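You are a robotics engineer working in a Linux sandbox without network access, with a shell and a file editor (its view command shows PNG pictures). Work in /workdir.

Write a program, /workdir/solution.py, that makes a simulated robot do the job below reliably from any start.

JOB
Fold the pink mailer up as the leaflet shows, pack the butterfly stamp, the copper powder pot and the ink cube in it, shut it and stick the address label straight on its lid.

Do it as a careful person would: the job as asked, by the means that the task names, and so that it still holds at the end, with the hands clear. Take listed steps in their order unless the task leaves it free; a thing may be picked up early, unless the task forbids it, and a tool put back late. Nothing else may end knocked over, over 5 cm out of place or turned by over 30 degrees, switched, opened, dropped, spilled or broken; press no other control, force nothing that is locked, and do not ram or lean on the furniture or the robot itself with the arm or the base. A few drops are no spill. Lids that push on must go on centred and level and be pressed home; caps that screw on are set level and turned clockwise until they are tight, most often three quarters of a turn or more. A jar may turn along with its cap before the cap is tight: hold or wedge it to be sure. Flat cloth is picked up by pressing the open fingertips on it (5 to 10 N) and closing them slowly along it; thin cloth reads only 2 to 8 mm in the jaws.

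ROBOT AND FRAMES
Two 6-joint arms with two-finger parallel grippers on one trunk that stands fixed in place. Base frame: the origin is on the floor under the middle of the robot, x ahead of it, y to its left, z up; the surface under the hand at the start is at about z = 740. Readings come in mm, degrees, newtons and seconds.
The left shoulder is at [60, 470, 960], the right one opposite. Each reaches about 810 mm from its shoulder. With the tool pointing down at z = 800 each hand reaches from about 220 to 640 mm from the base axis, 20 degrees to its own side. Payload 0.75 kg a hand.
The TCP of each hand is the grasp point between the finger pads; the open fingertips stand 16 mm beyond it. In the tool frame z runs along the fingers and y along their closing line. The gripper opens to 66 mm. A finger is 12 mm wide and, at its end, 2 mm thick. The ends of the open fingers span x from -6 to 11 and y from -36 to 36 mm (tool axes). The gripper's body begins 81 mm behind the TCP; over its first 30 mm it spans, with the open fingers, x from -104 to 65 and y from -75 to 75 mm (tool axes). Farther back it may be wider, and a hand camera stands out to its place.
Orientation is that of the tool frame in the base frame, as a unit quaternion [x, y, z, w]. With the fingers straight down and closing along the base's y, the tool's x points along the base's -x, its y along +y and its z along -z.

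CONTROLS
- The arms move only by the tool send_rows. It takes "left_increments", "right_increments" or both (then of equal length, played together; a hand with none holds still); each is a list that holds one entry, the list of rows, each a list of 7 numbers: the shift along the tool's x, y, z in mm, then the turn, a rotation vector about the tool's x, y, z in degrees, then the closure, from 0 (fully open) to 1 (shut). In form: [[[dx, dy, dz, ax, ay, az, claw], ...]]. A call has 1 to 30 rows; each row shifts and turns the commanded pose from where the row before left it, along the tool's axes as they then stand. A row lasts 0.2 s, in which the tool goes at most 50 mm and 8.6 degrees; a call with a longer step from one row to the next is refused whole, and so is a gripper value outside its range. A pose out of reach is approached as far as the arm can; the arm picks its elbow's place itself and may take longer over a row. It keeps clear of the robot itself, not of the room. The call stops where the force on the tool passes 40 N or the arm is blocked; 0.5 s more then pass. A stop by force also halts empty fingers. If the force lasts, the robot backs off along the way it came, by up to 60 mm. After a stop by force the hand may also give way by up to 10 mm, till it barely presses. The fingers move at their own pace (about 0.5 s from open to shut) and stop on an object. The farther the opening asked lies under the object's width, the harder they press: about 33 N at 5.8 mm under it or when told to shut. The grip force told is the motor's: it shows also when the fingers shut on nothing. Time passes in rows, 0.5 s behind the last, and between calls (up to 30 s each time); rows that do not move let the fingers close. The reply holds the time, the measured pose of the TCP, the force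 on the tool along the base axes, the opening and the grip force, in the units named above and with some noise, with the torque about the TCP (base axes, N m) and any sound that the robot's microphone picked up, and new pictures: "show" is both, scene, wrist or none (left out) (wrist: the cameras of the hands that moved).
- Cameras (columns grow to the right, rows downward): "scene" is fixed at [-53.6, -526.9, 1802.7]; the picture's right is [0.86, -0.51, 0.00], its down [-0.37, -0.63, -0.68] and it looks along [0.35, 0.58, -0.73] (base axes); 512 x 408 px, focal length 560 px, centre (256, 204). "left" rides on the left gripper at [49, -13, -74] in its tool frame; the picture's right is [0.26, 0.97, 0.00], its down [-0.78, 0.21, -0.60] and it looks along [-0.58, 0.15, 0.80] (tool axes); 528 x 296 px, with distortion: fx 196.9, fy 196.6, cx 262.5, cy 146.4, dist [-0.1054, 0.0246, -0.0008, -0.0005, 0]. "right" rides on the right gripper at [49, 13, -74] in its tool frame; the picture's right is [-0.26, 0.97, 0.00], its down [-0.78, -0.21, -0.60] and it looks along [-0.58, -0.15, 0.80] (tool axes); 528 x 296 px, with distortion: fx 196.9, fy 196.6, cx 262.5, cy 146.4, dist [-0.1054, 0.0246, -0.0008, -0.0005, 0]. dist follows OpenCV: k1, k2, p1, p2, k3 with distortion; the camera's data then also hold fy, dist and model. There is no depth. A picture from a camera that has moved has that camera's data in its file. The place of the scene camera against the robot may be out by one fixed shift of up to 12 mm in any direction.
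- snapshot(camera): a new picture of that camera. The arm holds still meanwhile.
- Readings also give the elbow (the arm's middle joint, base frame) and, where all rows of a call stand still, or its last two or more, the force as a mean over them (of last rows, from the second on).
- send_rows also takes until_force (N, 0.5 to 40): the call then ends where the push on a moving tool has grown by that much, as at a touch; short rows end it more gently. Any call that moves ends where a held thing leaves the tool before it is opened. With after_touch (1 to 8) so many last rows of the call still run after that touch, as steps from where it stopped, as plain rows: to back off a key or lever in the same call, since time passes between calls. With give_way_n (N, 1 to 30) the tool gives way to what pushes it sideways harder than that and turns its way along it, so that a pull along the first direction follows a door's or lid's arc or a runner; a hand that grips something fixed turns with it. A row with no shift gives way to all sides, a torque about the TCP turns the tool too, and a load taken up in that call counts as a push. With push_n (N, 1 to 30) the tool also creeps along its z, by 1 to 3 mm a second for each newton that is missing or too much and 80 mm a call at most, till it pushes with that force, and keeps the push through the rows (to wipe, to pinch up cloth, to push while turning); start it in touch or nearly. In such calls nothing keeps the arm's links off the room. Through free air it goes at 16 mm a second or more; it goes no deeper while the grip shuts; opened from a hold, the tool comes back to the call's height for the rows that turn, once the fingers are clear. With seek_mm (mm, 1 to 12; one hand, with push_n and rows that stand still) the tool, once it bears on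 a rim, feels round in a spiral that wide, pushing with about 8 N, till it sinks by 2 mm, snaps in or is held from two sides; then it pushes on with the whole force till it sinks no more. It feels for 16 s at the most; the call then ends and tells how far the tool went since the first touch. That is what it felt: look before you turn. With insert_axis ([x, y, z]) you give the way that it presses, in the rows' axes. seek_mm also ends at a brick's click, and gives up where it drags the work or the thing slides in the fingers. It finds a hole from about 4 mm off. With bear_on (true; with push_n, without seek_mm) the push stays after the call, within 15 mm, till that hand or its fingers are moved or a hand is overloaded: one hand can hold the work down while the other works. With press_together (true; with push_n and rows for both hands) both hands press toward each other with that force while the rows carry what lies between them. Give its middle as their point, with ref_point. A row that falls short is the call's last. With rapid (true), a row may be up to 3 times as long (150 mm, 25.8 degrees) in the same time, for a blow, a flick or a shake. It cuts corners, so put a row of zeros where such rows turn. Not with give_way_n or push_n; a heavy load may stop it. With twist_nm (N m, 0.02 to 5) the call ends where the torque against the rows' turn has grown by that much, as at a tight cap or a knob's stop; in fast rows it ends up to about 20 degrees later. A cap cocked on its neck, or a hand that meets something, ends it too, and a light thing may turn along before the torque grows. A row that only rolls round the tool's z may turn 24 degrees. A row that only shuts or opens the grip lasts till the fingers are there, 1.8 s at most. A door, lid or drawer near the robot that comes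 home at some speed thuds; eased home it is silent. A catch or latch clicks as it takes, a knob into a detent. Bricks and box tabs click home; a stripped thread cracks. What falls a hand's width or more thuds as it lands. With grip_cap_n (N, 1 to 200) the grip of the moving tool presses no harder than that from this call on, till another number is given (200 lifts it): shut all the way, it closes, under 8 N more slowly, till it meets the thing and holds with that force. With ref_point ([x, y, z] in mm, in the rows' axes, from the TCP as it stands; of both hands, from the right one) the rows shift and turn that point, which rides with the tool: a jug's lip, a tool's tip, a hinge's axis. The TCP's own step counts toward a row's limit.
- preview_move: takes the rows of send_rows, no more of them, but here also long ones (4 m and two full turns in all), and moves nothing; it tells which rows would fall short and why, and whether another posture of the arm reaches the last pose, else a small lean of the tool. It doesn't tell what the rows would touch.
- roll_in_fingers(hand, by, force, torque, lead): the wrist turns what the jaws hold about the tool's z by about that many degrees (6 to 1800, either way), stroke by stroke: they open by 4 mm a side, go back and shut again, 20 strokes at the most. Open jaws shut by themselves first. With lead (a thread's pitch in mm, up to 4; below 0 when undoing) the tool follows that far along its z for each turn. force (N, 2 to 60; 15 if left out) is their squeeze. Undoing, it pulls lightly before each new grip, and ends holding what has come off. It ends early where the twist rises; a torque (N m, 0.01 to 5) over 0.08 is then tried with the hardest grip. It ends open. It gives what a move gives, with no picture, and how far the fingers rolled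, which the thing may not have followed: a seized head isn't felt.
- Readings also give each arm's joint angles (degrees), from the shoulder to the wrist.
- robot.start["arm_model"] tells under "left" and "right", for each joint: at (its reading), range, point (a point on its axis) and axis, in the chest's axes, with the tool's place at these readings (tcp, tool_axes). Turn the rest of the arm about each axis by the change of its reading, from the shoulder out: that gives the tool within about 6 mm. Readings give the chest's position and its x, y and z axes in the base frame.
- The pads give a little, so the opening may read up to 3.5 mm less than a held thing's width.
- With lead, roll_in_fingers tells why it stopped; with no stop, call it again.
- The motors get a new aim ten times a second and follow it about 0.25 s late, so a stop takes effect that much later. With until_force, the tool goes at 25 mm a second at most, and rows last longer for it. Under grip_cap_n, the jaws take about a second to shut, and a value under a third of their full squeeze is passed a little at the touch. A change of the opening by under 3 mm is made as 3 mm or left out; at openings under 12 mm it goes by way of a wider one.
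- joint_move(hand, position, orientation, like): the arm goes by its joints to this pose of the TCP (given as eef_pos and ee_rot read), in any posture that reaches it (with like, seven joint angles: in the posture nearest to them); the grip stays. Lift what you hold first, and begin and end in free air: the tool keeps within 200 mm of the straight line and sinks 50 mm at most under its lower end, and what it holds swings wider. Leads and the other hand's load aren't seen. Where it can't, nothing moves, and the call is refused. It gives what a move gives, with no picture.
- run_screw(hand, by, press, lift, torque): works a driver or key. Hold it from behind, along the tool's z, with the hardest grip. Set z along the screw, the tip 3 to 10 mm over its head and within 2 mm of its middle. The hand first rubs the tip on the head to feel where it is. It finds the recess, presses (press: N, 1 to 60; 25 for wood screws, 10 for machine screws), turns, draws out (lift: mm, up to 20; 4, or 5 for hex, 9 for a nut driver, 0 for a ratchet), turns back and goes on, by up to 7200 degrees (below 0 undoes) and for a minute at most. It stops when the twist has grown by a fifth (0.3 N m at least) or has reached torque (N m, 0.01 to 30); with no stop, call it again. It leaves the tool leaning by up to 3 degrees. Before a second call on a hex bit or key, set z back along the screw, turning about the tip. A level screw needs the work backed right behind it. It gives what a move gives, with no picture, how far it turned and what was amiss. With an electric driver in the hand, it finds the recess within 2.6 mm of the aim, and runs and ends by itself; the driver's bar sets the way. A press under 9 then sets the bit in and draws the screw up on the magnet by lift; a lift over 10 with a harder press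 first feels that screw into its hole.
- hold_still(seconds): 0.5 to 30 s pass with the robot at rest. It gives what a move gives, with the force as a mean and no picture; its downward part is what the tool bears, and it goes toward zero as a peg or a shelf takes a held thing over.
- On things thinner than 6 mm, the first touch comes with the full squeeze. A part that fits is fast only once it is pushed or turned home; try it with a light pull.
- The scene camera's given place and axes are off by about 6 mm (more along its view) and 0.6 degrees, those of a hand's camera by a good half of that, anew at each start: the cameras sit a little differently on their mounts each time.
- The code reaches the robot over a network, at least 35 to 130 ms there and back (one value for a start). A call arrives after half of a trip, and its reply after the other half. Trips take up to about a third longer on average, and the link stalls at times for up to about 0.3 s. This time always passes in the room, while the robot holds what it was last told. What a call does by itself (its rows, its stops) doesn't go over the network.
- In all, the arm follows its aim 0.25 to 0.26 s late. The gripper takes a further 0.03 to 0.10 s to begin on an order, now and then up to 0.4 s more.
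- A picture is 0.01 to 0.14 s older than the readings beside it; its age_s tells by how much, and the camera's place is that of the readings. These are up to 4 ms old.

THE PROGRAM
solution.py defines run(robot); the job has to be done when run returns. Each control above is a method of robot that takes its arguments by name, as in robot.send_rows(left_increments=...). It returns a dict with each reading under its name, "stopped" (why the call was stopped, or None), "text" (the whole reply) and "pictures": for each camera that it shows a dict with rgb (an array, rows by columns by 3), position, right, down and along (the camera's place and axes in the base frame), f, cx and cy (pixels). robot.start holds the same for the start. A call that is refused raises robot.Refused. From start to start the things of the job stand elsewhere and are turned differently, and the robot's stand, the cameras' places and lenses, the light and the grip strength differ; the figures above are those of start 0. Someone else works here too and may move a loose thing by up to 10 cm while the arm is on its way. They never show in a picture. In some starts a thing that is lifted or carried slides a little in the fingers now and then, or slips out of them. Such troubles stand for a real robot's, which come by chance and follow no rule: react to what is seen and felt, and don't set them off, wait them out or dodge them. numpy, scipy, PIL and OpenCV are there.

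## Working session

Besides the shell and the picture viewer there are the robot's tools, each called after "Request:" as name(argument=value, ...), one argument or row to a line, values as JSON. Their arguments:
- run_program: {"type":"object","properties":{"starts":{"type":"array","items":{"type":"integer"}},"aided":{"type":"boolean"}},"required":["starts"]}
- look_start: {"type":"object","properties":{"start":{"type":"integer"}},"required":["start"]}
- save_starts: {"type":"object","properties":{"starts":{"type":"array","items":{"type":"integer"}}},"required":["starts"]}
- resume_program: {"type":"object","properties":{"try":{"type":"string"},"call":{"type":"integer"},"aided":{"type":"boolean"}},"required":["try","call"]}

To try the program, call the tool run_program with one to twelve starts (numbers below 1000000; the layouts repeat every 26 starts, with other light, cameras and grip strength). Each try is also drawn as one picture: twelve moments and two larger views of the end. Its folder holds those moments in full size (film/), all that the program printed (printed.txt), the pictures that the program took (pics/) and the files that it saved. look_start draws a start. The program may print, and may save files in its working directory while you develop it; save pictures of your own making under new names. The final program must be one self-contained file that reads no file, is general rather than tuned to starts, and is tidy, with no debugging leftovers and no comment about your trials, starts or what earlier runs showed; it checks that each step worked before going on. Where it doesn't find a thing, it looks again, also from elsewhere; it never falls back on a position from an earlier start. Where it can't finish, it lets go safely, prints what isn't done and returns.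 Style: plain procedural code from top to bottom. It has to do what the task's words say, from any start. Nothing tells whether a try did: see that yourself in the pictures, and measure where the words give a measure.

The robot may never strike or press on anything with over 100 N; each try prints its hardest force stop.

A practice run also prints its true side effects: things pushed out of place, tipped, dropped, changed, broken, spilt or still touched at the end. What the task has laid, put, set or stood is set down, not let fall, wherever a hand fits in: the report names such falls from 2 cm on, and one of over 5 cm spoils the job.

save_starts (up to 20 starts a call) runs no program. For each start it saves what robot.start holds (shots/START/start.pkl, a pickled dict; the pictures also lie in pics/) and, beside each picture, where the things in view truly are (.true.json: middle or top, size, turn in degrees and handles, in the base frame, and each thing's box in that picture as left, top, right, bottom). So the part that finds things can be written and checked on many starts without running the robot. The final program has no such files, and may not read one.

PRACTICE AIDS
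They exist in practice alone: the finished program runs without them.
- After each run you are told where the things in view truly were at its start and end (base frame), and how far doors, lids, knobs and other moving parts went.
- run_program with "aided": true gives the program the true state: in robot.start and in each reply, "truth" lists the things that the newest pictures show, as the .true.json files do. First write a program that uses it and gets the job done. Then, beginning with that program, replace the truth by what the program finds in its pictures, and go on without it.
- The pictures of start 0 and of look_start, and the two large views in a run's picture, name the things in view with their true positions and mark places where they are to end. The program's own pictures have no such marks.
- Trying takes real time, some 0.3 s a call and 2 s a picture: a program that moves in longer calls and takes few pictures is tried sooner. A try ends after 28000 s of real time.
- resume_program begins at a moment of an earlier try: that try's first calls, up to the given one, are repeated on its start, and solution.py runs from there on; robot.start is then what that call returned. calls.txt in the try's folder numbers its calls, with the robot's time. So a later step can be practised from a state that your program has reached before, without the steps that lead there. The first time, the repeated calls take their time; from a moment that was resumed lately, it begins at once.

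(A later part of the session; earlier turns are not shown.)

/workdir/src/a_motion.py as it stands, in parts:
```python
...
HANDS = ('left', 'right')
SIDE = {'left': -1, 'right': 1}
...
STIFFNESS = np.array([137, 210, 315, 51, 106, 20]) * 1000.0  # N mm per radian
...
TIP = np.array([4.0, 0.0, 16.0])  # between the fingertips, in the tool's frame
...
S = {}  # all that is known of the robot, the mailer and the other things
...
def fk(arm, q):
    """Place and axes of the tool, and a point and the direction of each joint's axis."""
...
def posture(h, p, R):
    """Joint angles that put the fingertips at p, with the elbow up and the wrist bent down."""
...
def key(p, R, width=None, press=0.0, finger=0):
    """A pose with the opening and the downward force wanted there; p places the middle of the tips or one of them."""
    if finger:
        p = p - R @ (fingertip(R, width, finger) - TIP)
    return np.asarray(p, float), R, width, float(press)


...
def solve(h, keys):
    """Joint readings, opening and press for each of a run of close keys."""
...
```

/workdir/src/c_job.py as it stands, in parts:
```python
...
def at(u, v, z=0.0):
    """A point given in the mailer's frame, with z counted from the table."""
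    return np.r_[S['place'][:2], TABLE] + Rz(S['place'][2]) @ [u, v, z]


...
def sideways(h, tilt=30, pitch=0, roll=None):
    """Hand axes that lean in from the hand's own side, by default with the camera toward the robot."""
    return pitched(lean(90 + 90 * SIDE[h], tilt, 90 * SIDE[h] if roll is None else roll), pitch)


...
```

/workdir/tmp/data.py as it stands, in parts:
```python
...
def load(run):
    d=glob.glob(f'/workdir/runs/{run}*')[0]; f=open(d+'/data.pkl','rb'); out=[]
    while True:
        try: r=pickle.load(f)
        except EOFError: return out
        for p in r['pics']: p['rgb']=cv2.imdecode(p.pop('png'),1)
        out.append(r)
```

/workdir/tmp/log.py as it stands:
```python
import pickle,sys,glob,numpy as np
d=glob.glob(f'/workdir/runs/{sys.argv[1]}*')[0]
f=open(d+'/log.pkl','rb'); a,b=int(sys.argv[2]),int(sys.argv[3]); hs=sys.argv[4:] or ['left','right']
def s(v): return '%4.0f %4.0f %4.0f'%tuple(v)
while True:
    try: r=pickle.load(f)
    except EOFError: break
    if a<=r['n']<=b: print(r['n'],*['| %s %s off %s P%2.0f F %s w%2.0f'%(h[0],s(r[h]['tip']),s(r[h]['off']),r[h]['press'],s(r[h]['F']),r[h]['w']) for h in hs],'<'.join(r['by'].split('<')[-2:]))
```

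View /workdir/runs/061_start14/film.png

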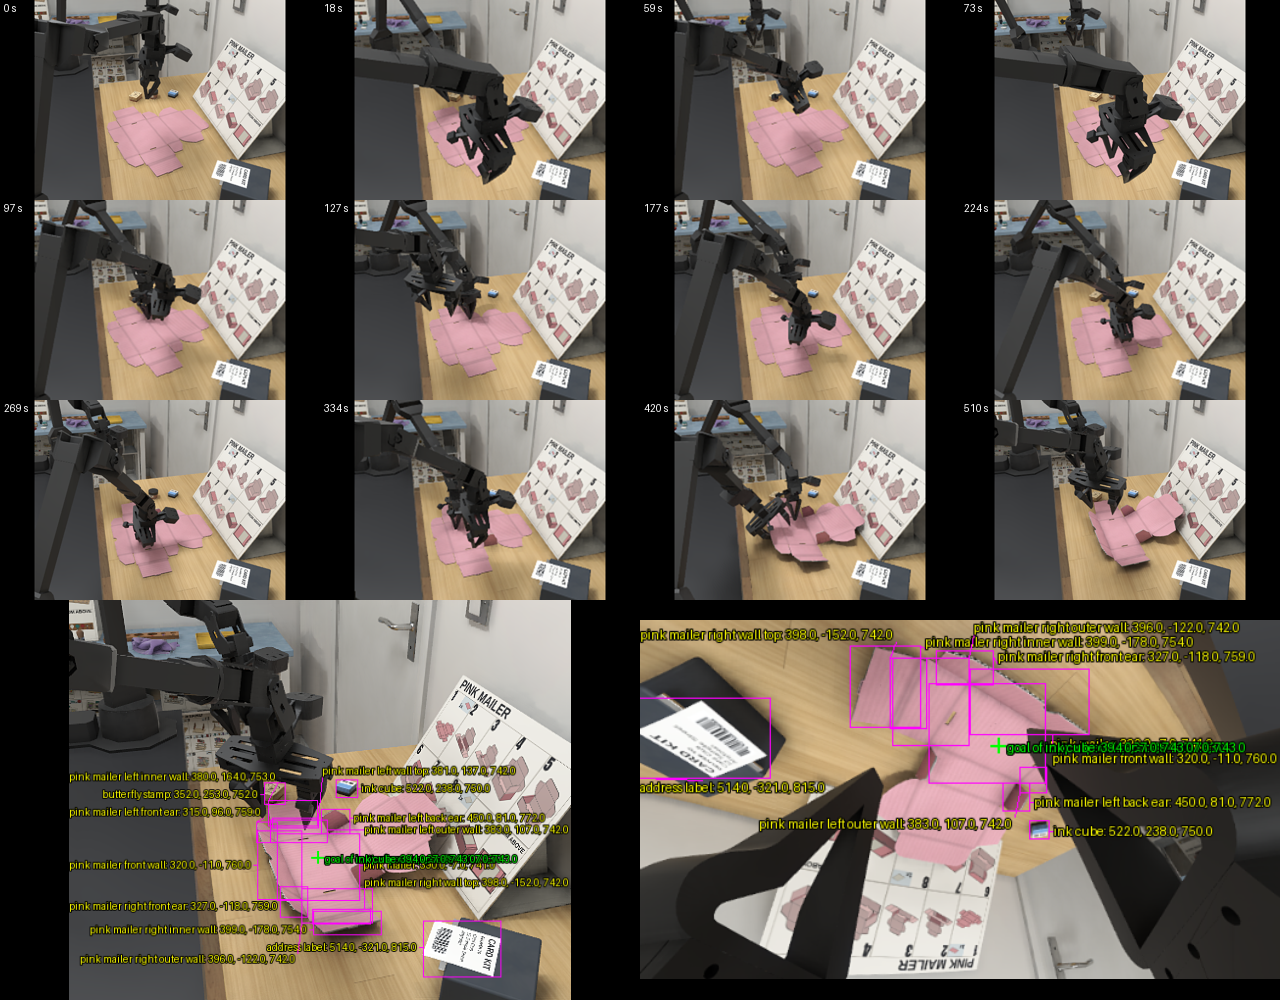

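```bash
cd /workdir && echo 14; python3 tmp/log.py 061_start14 171 208 left; echo 5; python3 tmp/log.py 060 122 134 left; echo 0; python3 tmp/log.py 061_start0 145 156 left; echo 16;  python3 tmp/log.py 061_start16 125 131
```

```text
14
172 | l  -84   78  110 off    0    0   -1 P 0 F  -15  -15   -1 w33 pinch<start_front_wall:1071
173 | l  -86   77   19 off   -1   -0   -2 P 0 F   -5   -4    3 w33 pinch<start_front_wall:1071
174 | l  -85   78   18 off    0    0   -3 P 0 F   12   12   -4 w33 pinch<start_front_wall:1071
175 | l  -84   78   25 off    1    0    3 P 0 F    8    8   -5 w33 pinch<start_front_wall:1071
176 | l  -83   77   25 off    1   -1    1 P 0 F    4    4   -0 w 2 pinch<start_front_wall:1071
177 | l  -83   78   25 off    2    0    3 P 3 F   11   12   14 w 2 pinch<start_front_wall:1071
178 | l  -86   54   36 off   -1   -2    2 P 6 F   10    6    2 w 2 turn_ear<start_front_wall:1072
179 | l  -82  111   34 off   -1   -6   -0 P 6 F   -5   -5    5 w 2 make_room<start_front_wall:1073
180 | l  -84   31   35 off    0   -3    5 P 9 F    0   -4   17 w 2 turn_ear<start_front_wall:1074
181 | l  -86   67   25 off   -1   -3   -3 P 4 F  -13  -14    3 w 2 turn_ear<start_front_wall:1075
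182 | l  -86   67   25 off   -1   -3   -3 P 4 F  -12  -13    1 w 2 look<start_front_wall:1077
185 | l  -84   78   25 off   -1   -3   -3 P 4 F   -9  -10    3 w 2 descend<start_front_wall:1078
186 | l  -84   78   25 off   -0   -3   -4 P 4 F   -8   -9    3 w 2 descend<start_front_wall:1078
187 | l  -84   78   25 off   -0   -3   -4 P 4 F   -7   -8    2 w 2 glide<start_front_wall:1079
188 | l  -83   79   28 off    0   -2   -0 P 0 F    8    7   -4 w 2 let_go<start_front_wall:1080
189 | l  -83   80   29 off    0   -1    1 P 0 F    2    0   -5 w26 let_go<start_front_wall:1080
190 | l  -84   82   87 off   -0   -1   -1 P 0 F   -1   -3   -6 w26 let_go<start_front_wall:1080
191 | l  -85   81  108 off   -1   -2   -2 P 0 F   -2   -1   -6 w26 pin<start_front_wall:1081
192 | l  -10    0  112 off   -0    0    2 P 0 F   11   10   -3 w 0 pin<start_front_wall:1081
193 | l   -8   -0   50 off    2   -0    5 P 0 F    2    1    4 w 0 pin<start_front_wall:1081
194 | l  -10    0   45 off   -0    0    0 P 0 F   -9   -9    2 w 0 pin<start_front_wall:1081
195 | l  -10    2    4 off    0    2    1 P20 F    6    5   22 w 0 pin<start_front_wall:1081
196 | l  -10    2    4 off    0    2    1 P20 F    8    7   24 w 0 glide<start_front_wall:1084
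197 | l  -10    2    4 off    0    2    1 P20 F    8    6   24 w 0 glide<start_front_wall:1085
198 | l  -10    2    4 off    0    2    1 P20 F    6    6   23 w 0 look<start_front_wall:1087
199 | l  -10    2    4 off    0    2    1 P20 F    7    5   24 w 0 look<start_front_wall:1087
202 | l  -14   -2    8 off   -3    0   -6 P 0 F    6    5   -7 w 0 pin<fold_front_wall:1095
203 | l  -10   35   17 off    1    2    3 P 0 F   -8   -7    3 w 0 pin<fold_front_wall:1095
204 | l   -8   36   18 off    2    3    6 P 0 F   -1   -1    4 w 0 pin<fold_front_wall:1095
205 | l  -10   33   14 off   -0   -0    1 P 0 F    1    1    2 w 0 pin<fold_front_wall:1095
206 | l  -10   32   12 off    0   -1    0 P 0 F    1    2    5 w 0 pin<fold_front_wall:1095
207 | l   -9   34    5 off    1    1    2 P20 F    4    4   25 w 0 pin<fold_front_wall:1095
208 | l   -5   36    7 off    2   -8    4 P20 F    3    2    0 w 0 make_room<fold_front_wall:1096
5
123 | l  -86   79  106 off   -1    1   -4 P 0 F  -15  -18   -2 w33 pinch<start_front_wall:1071
124 | l  -86   75   17 off   -1   -2   -4 P 0 F   -6   -9    2 w33 pinch<start_front_wall:1071
125 | l  -85   79   22 off   -0    2    1 P 0 F   15   19   -5 w33 pinch<start_front_wall:1071
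126 | l  -87   76   19 off   -2   -1   -3 P 0 F   -1    2    2 w33 pinch<start_front_wall:1071
127 | l  -86   76   19 off    1    1    1 P 0 F    3    4    3 w 2 pinch<start_front_wall:1071
128 | l  -83   81   21 off    2    3   -0 P 3 F  -11  -14    3 w 2 pinch<start_front_wall:1071
129 | l  -85   57   33 off   -0    1   -1 P 6 F    9    7   -3 w 2 turn_ear<start_front_wall:1072
130 | l  -74   82   34 off    0   -1   -0 P 6 F    4    2    1 w 2 make_room<start_front_wall:1073
131 | l  -86   37   30 off   -1    2    0 P 9 F    1    3    9 w 2 turn_ear<start_front_wall:1074
132 | l  -84   72   28 off    1    2   -1 P 4 F  -10  -13    2 w 2 turn_ear<start_front_wall:1075
0
146 | l  -85   80  114 off    0    3    4 P 0 F   -8  -12   -1 w33 pinch<start_front_wall:1071
147 | l  -85   78   22 off   -0    0    1 P 0 F    1    2    4 w33 pinch<start_front_wall:1071
148 | l  -84   77   21 off    1   -0   -1 P 0 F    2    4    8 w 2 pinch<start_front_wall:1071
149 | l  -84   77   21 off    0   -0   -0 P 3 F   -3   -3   11 w 2 pinch<start_front_wall:1071
150 | l  -89   56   30 off   -4   -0   -4 P 6 F    7    8    0 w 2 turn_ear<start_front_wall:1072
151 | l  -93  114   28 off   -4   -4   -6 P 6 F   -4   -5    2 w 2 make_room<start_front_wall:1073
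152 | l  -90   40   34 off   -5    5    5 P 9 F    0    4   18 w 2 turn_ear<start_front_wall:1074
153 | l  -86   67   27 off   -1   -3   -1 P 4 F  -11  -16   10 w 2 turn_ear<start_front_wall:1075
154 | l  -85   68   27 off   -1   -2   -1 P 4 F   -9  -15   10 w 2 look<start_front_wall:1077
16
126 | l  -36  -18    4 off   -0    0    1 P17 F   10    5   20 w 0 | r  171  -16  114 off   -2    2    4 P 0 F    5   -5    2 w66 lift_edge<lift_inner_wall:1051
127 | l  -36  -18    4 off   -0    0    1 P17 F    9    6   21 w 0 | r  173  -19   12 off   -1   -1   -0 P 0 F    0    1    5 w66 lift_edge<lift_inner_wall:1051
128 | l  -36  -18    4 off   -0    0    1 P17 F   10    6   20 w 0 | r  173  -17   12 off   -1    1   -0 P 0 F   -4    3   -2 w66 lift_edge<lift_inner_wall:1051
129 | l  -36  -18    4 off   -0    0    1 P17 F    8    5   19 w 0 | r  175  -18   11 off    2   -0   -1 P 0 F   -4    5   -5 w66 lift_edge<lift_inner_wall:1051
130 | l  -36  -18    4 off   -0    0    1 P17 F   -3   -2    3 w 0 | r  172  -17    8 off   17    1    3 P 0 F   -2    3    7 w66 lift_edge<lift_inner_wall:1051
131 | l  -16   -7   44 off   20   11   42 P 0 F   -2   -0   -6 w 0 | r  173  -17    8 off    0   -0    0 P 0 F    2   -2    0 w66 
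```

```bash
cd /workdir && python3 tmp/log.py 061_start7 44 58; echo; python3 tmp/log.py 061_start14 44 55; grep -n "" runs/061_start16/calls.txt | sed -n 128,132p | cut -c1-300
```

```text
44 | l  -35  -13  109 off    0    0   -1 P 0 F    7   -9    1 w 0 | r   37  170  204 off   -0   -2    2 P 0 F    1    4    2 w66 descend<turn_blank:998
45 | l  -39  -13   13 off   -4   -1    1 P 0 F   -3    2    5 w 0 | r   37  170  204 off   -0   -3    2 P 0 F    1    3    1 w66 descend<turn_blank:998
46 | l  -34  -13   10 off    2   -0   -2 P 0 F   -1   -1    2 w 0 | r   37  170  204 off    0   -3    2 P 0 F    2    3    1 w66 descend<turn_blank:998
47 | l  -34  -15   10 off    1   -2   -1 P 0 F    0    0   -4 w 0 | r   37  170  204 off    0   -3    2 P 0 F    2    4    1 w66 descend<turn_blank:998
48 | l  -35  -14   12 off    1   -1   -0 P 0 F   -1    3   -2 w 0 | r   37  112  110 off    1   -1    0 P 0 F    3    7    2 w 0 descend<turn_blank:998
49 | l  -35  -13   12 off    0   -0    0 P 0 F   -2    2   -3 w 0 | r   34  114   12 off   -2    1    0 P 0 F   -0   -1    4 w 0 descend<turn_blank:998
50 | l  -36  -13   13 off    0   -0    1 P 0 F   -2    2   -4 w 0 | r   36  113   11 off    1   -0   -1 P 0 F   -2   -4    3 w 0 descend<turn_blank:998
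51 | l   17  -21    3 off  -19   -9  -22 P 0 F   -8    3    2 w 0 | r  -12  114    3 off   24    2  -22 P 0 F   13    8   18 w 0 turn_blank:1004
52 | l   34  -14   21 off   -2   -2   -4 P 0 F   -2   -2   -7 w 0 | r  -34  110   21 off    3   -2   -4 P 0 F    2    1   -6 w 0 turn_blank:1004
53 | l   35  -15   85 off   -2   -3   -5 P 0 F    0   -1   -8 w 0 | r  -35  108   23 off    2   -4   -2 P 0 F   -3   -6   -5 w 0 look<turn_blank:981
54 | l   83 -148  202 off    2    1    2 P 0 F   -4   10   -1 w66 | r  -35  108   24 off    2   -4   -1 P 0 F   -4   -5   -3 w 0 look<turn_blank:981
55 | l   83 -149  201 off    0   -1   -0 P 0 F   -4    8   -2 w66 | r  -35  110   85 off    2   -2   -5 P 0 F    1    1   -6 w 0 look<turn_blank:981
56 | l   84 -150  201 off    1   -1   -0 P 0 F   -4    7   -1 w66 | r   80  153  201 off    2    2    1 P 0 F   -3   -7   -1 w66 look<turn_blank:981

44 | l  -71   43  109 off    0    1   -1 P 0 F   -7   -7    2 w 0 | r  159  -81  206 off   -2   -0    2 P 0 F    5   -3   -0 w66 descend<turn_blank:998
45 | l  -72   41   12 off   -0   -1   -0 P 0 F    1    1    3 w 0 | r  158  -80  206 off   -2    0    2 P 0 F    4   -2    1 w66 descend<turn_blank:998
46 | l  -73   40   11 off   -0   -0   -1 P 0 F   -0    0    4 w 0 | r   70   58  108 off   -1   -1   -3 P 0 F    7   -7    1 w 0 descend<turn_blank:998
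47 | l  -73   40   10 off   -0   -1   -1 P 0 F    1   -1    3 w 0 | r   73   57   10 off    1   -1   -2 P 0 F    1    0    4 w 0 descend<turn_blank:998
48 | l  -73   40   10 off   -0   -1   -1 P 0 F    0   -1    3 w 0 | r   72   58   11 off    0   -1   -1 P 0 F    0   -2   -4 w 0 descend<turn_blank:998
49 | l  -72   56   19 off   -0   -2   -6 P 0 F   -1   -1   -7 w 0 | r   73   43   22 off    1    2   -3 P 0 F   -2    2   -7 w 0 turn_blank:1004
50 | l  -71   58   85 off    1   -0   -5 P 0 F   -2   -0   -6 w 0 | r   73   43   23 off    1    2   -2 P 0 F   -3    3   -6 w 0 look<turn_blank:981
51 | l -151  -82  200 off   -1   -2   -0 P 0 F    9    6    0 w66 | r   72   43   24 off    0    2   -1 P 0 F   -3    2   -6 w 0 look<turn_blank:981
52 | l -151  -82  200 off   -0   -1   -0 P 0 F    7    4   -0 w66 | r   73   42   86 off    1    1   -3 P 0 F    0    1   -6 w 0 look<turn_blank:981
53 | l -152  -82  200 off   -1   -1    0 P 0 F    6    5   -1 w66 | r  152  -80  201 off    2   -0    1 P 0 F   -8    6   -1 w66 look<turn_blank:981
128:128 267.5 s send_rows
129:129 268.6 s send_rows
130:130 271.5 s send_rows
131:131 273.8 s send_rows
132:132 276.8 s send_rows
```

```bash
cd /workdir
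cat tmp/mp.py; cat > tmp/comp.py <<'E'
import sys,pickle,numpy as np
G={}; exec(''.join(open('/workdir/src/%s.py'%n).read() for n in ('a_motion','b_vision','c_job')),G); globals().update(G)
np.set_printoptions(precision=2,suppress=True)
d=pickle.load(open('/workdir/runs/060_start5/ck_02.pkl','rb')); S.update(d['S'])
def comp(h,k):
    q=posture(h,k[0],k[1]); p,R,pts,ax=fk(S[h],q); J=np.cross(ax,p+R@TIP-pts).T
    return J@np.diag(1/STIFFNESS)@J.T, np.degrees(q)
for pl in ([289,-93,-90],[388,0,-90],[327,117,-90],[300,0,-90]):
    S['place']=np.array(pl,float)
    for h in HANDS:
        k=key(at(SIDE[h]*200,-18,0),sideways(h,8),66,finger=1); C,q=comp(h,k); n=np.array([0,SIDE[h],0.])
        print(pl,h,'C n',C@n,'Czz',C[2,2].round(2),'q',q.round(0), 'F locked 12mm', np.linalg.solve(C,12*n+[0,0,-2]).round(0))
E
python3 tmp/comp.py
```

```text
import sys, glob, numpy as np, cv2
# usage: mp.py out cols scale files...
out,cols,sc=sys.argv[1],int(sys.argv[2]),float(sys.argv[3])
ims=[]
for f in sys.argv[4:]:
    im=cv2.imread(f); im=cv2.resize(im,None,fx=sc,fy=sc,interpolation=cv2.INTER_CUBIC if sc>1 else cv2.INTER_AREA)
    cv2.putText(im,f.split('/')[-1][:-4],(4,16),0,0.55,(0,255,255),2); ims.append(im)
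H=max(i.shape[0] for i in ims);W=max(i.shape[1] for i in ims)
ims=[cv2.copyMakeBorder(i,0,H-i.shape[0],0,W-i.shape[1],0) for i in ims]
while len(ims)%cols: ims.append(np.zeros_like(ims[0]))
cv2.imwrite(out,np.vstack([np.hstack(ims[i:i+cols]) for i in range(0,len(ims),cols)]))
[289, -93, -90] left C n [-0.21 -1.33  0.72] Czz 1.13 q [ 60.  34. 102.   7.  37.  54.] F locked 12mm [  6. -18. -16.]
[289, -93, -90] right C n [0.27 0.91 0.36] Czz 0.49 q [ 40.  18. 136.  17.  22.  24.] F locked 12mm [  3.  21. -22.]
[388, 0, -90] left C n [-0.24 -1.43  0.54] Czz 1.05 q [ 41.  33. 105.  10.  38.  33.] F locked 12mm [  7. -14. -13.]
[388, 0, -90] right C n [-0.24  1.43  0.54] Czz 1.05 q [ 41.  33. 105.  10.  38.  33.] F locked 12mm [  7.  14. -13.]
[327, 117, -90] left C n [ 0.16 -0.91  0.31] Czz 0.53 q [ 32.  19. 132.  17.  25.  17.] F locked 12mm [  4. -19. -19.]
[327, 117, -90] right C n [-0.42  1.42  0.75] Czz 1.34 q [57. 40. 91.  6. 43. 52.] F locked 12mm [  7.  18. -14.]
[300, 0, -90] left C n [ 0.06 -1.21  0.55] Czz 0.79 q [ 50.  26. 120.  11.  29.  41.] F locked 12mm [  5. -18. -18.]
[300, 0, -90] right C n [0.06 1.21 0.55] Czz 0.79 q [ 50.  26. 120.  11.  29.  41.] F locked 12mm [  5.  18. -18.]
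```

```bash
cd /workdir && cat dev/mock.py; cp -r src tmp/src_061
```

```text
"""Kinematic stand-in: python3 dev/mock.py START...; checks reach and clearances only."""
import sys, pickle, json, glob, numpy as np, os, cv2
from scipy.spatial.transform import Rotation
src=''.join(open('/workdir/src/%s.py'%n).read() for n in ('a_motion','b_vision','c_job','dev'))
V=int(os.environ.get('V',0))
def one(sn):
    start=pickle.load(open(f'/workdir/shots/{sn}/start.pkl','rb'))
    T={}
    for f in glob.glob(f'/workdir/shots/{sn}/pics/*.true.json'):
        for t in json.load(open(f))['things']: T[t['name']]=t
    start['truth']=list(T.values())
    G={'__name__':'sol'}; exec(compile(src,'solution.py','exec'),G); S=G['S']
    GRID={}
    for n,(_,_,_,o) in G['PANELS'].items():
        o=np.array(o,np.float32); g=[(u,v,0) for u in np.arange(o[:,0].min(),o[:,0].max(),9) for v in np.arange(o[:,1].min(),o[:,1].max(),9) if cv2.pointPolygonTest(o,(float(u),float(v)),False)>0]
        GRID[n]=np.array(g+[(*p,0) for p in G['edge_points'](np.vstack([o,o[:1]]),6)[0]])
    out=[]; seenbad={}
    class R:
        Refused=RuntimeError
        def __init__(s): s.start=start; s.r=dict(start,text='t: 0 click'); s.n=0; s.pics=0
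        def send_rows(s,**k):
            s.n+=1; r=dict(s.r)
            for h in ('left','right'):
                rows=k.get(h+'_increments')
                if not rows: continue
                assert len(rows[0])<=30
                for w in rows[0]: assert np.linalg.norm(w[:3])<=50 and np.linalg.norm(w[3:6])<=8.6 and 0<=w[6]<=1
                arm=S[h]; q=arm['aim']; p,Rm=G['fk'](arm,q)[:2]
                r[h+'_eef_pos']=list(p); r[h+'_ee_rot']=list(Rotation.from_matrix(Rm).as_quat()); r[h+'_joint angles']=list(np.insert(np.degrees(q),2,0))
                by=G['callers'](); w=66*(1-rows[0][-1][6]); n=len(rows[0])
                if w<0.1 and ('pinch' in by or 'fold_wing' in by or 0<s.r[h+'_gripper_width']==2.5): w=2.5
                if w<0.1 and ('pick_up' in by and by.startswith('grip') or S['carrying'] and h=='left'): w=40
                r[h+'_gripper_width']=w
            r['t']+=0.2*n+0.5; s.r=r; return r
        def snapshot(s,camera): s.pics+=1; return dict(s.r,pictures=start['pictures'])
    play=G['play']
    def checked(paths,free=False):
        for h,path in paths.items():
            o=G['other'](h); worst={}
            po,Ro=G['fk'](S[o],S[o]['aim'])[:2]; Bo=G['hand_balls'](o,S[o]['opening']); Po=po+Bo[:,:3]@Ro.T
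            frames=G['panel_frames'](S['fold'],S['place']) if 'place' in S and V>1 else {}; keep=[2,3]+list(range(6,18))
            by=G['callers']().replace('checked<','')
            last=S[h]['aim']
            for i,(q,w,_) in enumerate(path):
                if len(paths)>1: po,Ro=G['fk'](S[o],paths[o][i][0])[:2]; Po=po+Bo[:,:3]@Ro.T
                p,Rm=G['fk'](S[h],q)[:2]
                B=G['hand_balls'](h,w); P=p+B[:,:3]@Rm.T
                d={'stand':(np.hypot(np.maximum(P[:,0]-180,0),np.maximum(P[:,2]-833,0))-B[:,3]).min()-6,'table':(P[8:,2]-740-B[8:,3]).min(),
                   'jump':25-np.degrees(np.abs(q-last).max()),'q6':175-abs(np.degrees(q[5]))}
                last=q
                d['other']=(np.linalg.norm(P[:,None]-Po,axis=2)-B[:,3:]-Bo[:,3]).min()
                if 'far' in S: d['leaflet']=(S['far']+15-(P[:,0]+B[:,3]-0.6*(P[:,2]-740)))[np.abs(P[:,1]-T['pink mailer']['centre'][1])<230].min(initial=99)
                for n in S['seen']:
                    if not(('pack' in by or 'clear_space' in by) and n==cur[0] or 'label' in by and n=='address label'): d[n.split()[-1]]=(G['gap'](P,[n])-B[:,3]).min()
                for n,(Q,t) in frames.items():
                    if n!='base': d[n]=(np.linalg.norm((GRID[n]@Q.T+t)[:,None]-P[keep],axis=2)-B[keep,3]).min()+3
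                for k,v in d.items(): worst[k]=min(worst.get(k,99),v)
            if V and worst['jump']<3: print(by,np.degrees([S[h]['aim']]+[x[0] for x in path])[:,3:].round().tolist())
            for k,v in worst.items():
                if v<3 and not (k=='stamp' and v>-1):
                    kk=(by.split('<')[-1] if V else by.split('<')[-1].split(':')[0],h[0],k); seenbad[kk]=min(seenbad.get(kk,99),round(v))
        return play(paths,free)
    G['play']=checked
    cur=[None]; pick=G['pick_up']
    def pick_up(name):
        cur[0]=name
        if 'clear_space' in G['callers'](): out.append('MOVE '+name.split()[-1])
        return pick(name)
    G['pick_up']=pick_up
    mr=G['make_room']
    def make_room(h,stage):
        mr(h,stage); out.append('%s(%d,%d|%d)'%(G['short'](stage).replace('left','L').replace('right','R'),*S['place'][:2],G['best_place'](stage)[1]))
    G['make_room']=make_room
    att=G['attempt']
    def attempt(what,act,*a,tries):
        def named(*b): return act(*b)
        return att(what,act,*a,tries=tries)
    G['MOCK']=True
    def callers():
        f,names=sys._getframe(1),[]
        while f:
            names.append('%s:%d'%(f.f_code.co_name,f.f_lineno) if f.f_back and f.f_back.f_code.co_name=='counted' else f.f_code.co_name); f=f.f_back
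        return '<'.join(n for n in names[:names.index('counted')] if n not in ('take','play','g','checked','send_rows','<dictcomp>')) if 'counted' in names else ''
    G['callers']=callers
    rb=R(); G['print']=lambda *a: out.append('\n   !! '+' '.join(map(str,a))[:150]) if not a[0].startswith('ended') else None
    G['run'](rb)
    print('%2d'%sn,' '.join(out),'calls',rb.n,'t',round(rb.r['t']))
    if seenbad: print('     ',', '.join('%s %s %s %d'%(*k,v) for k,v in seenbad.items()))
os.chdir('/workdir/tmp')
for a in sys.argv[1:]: one(int(a))
```

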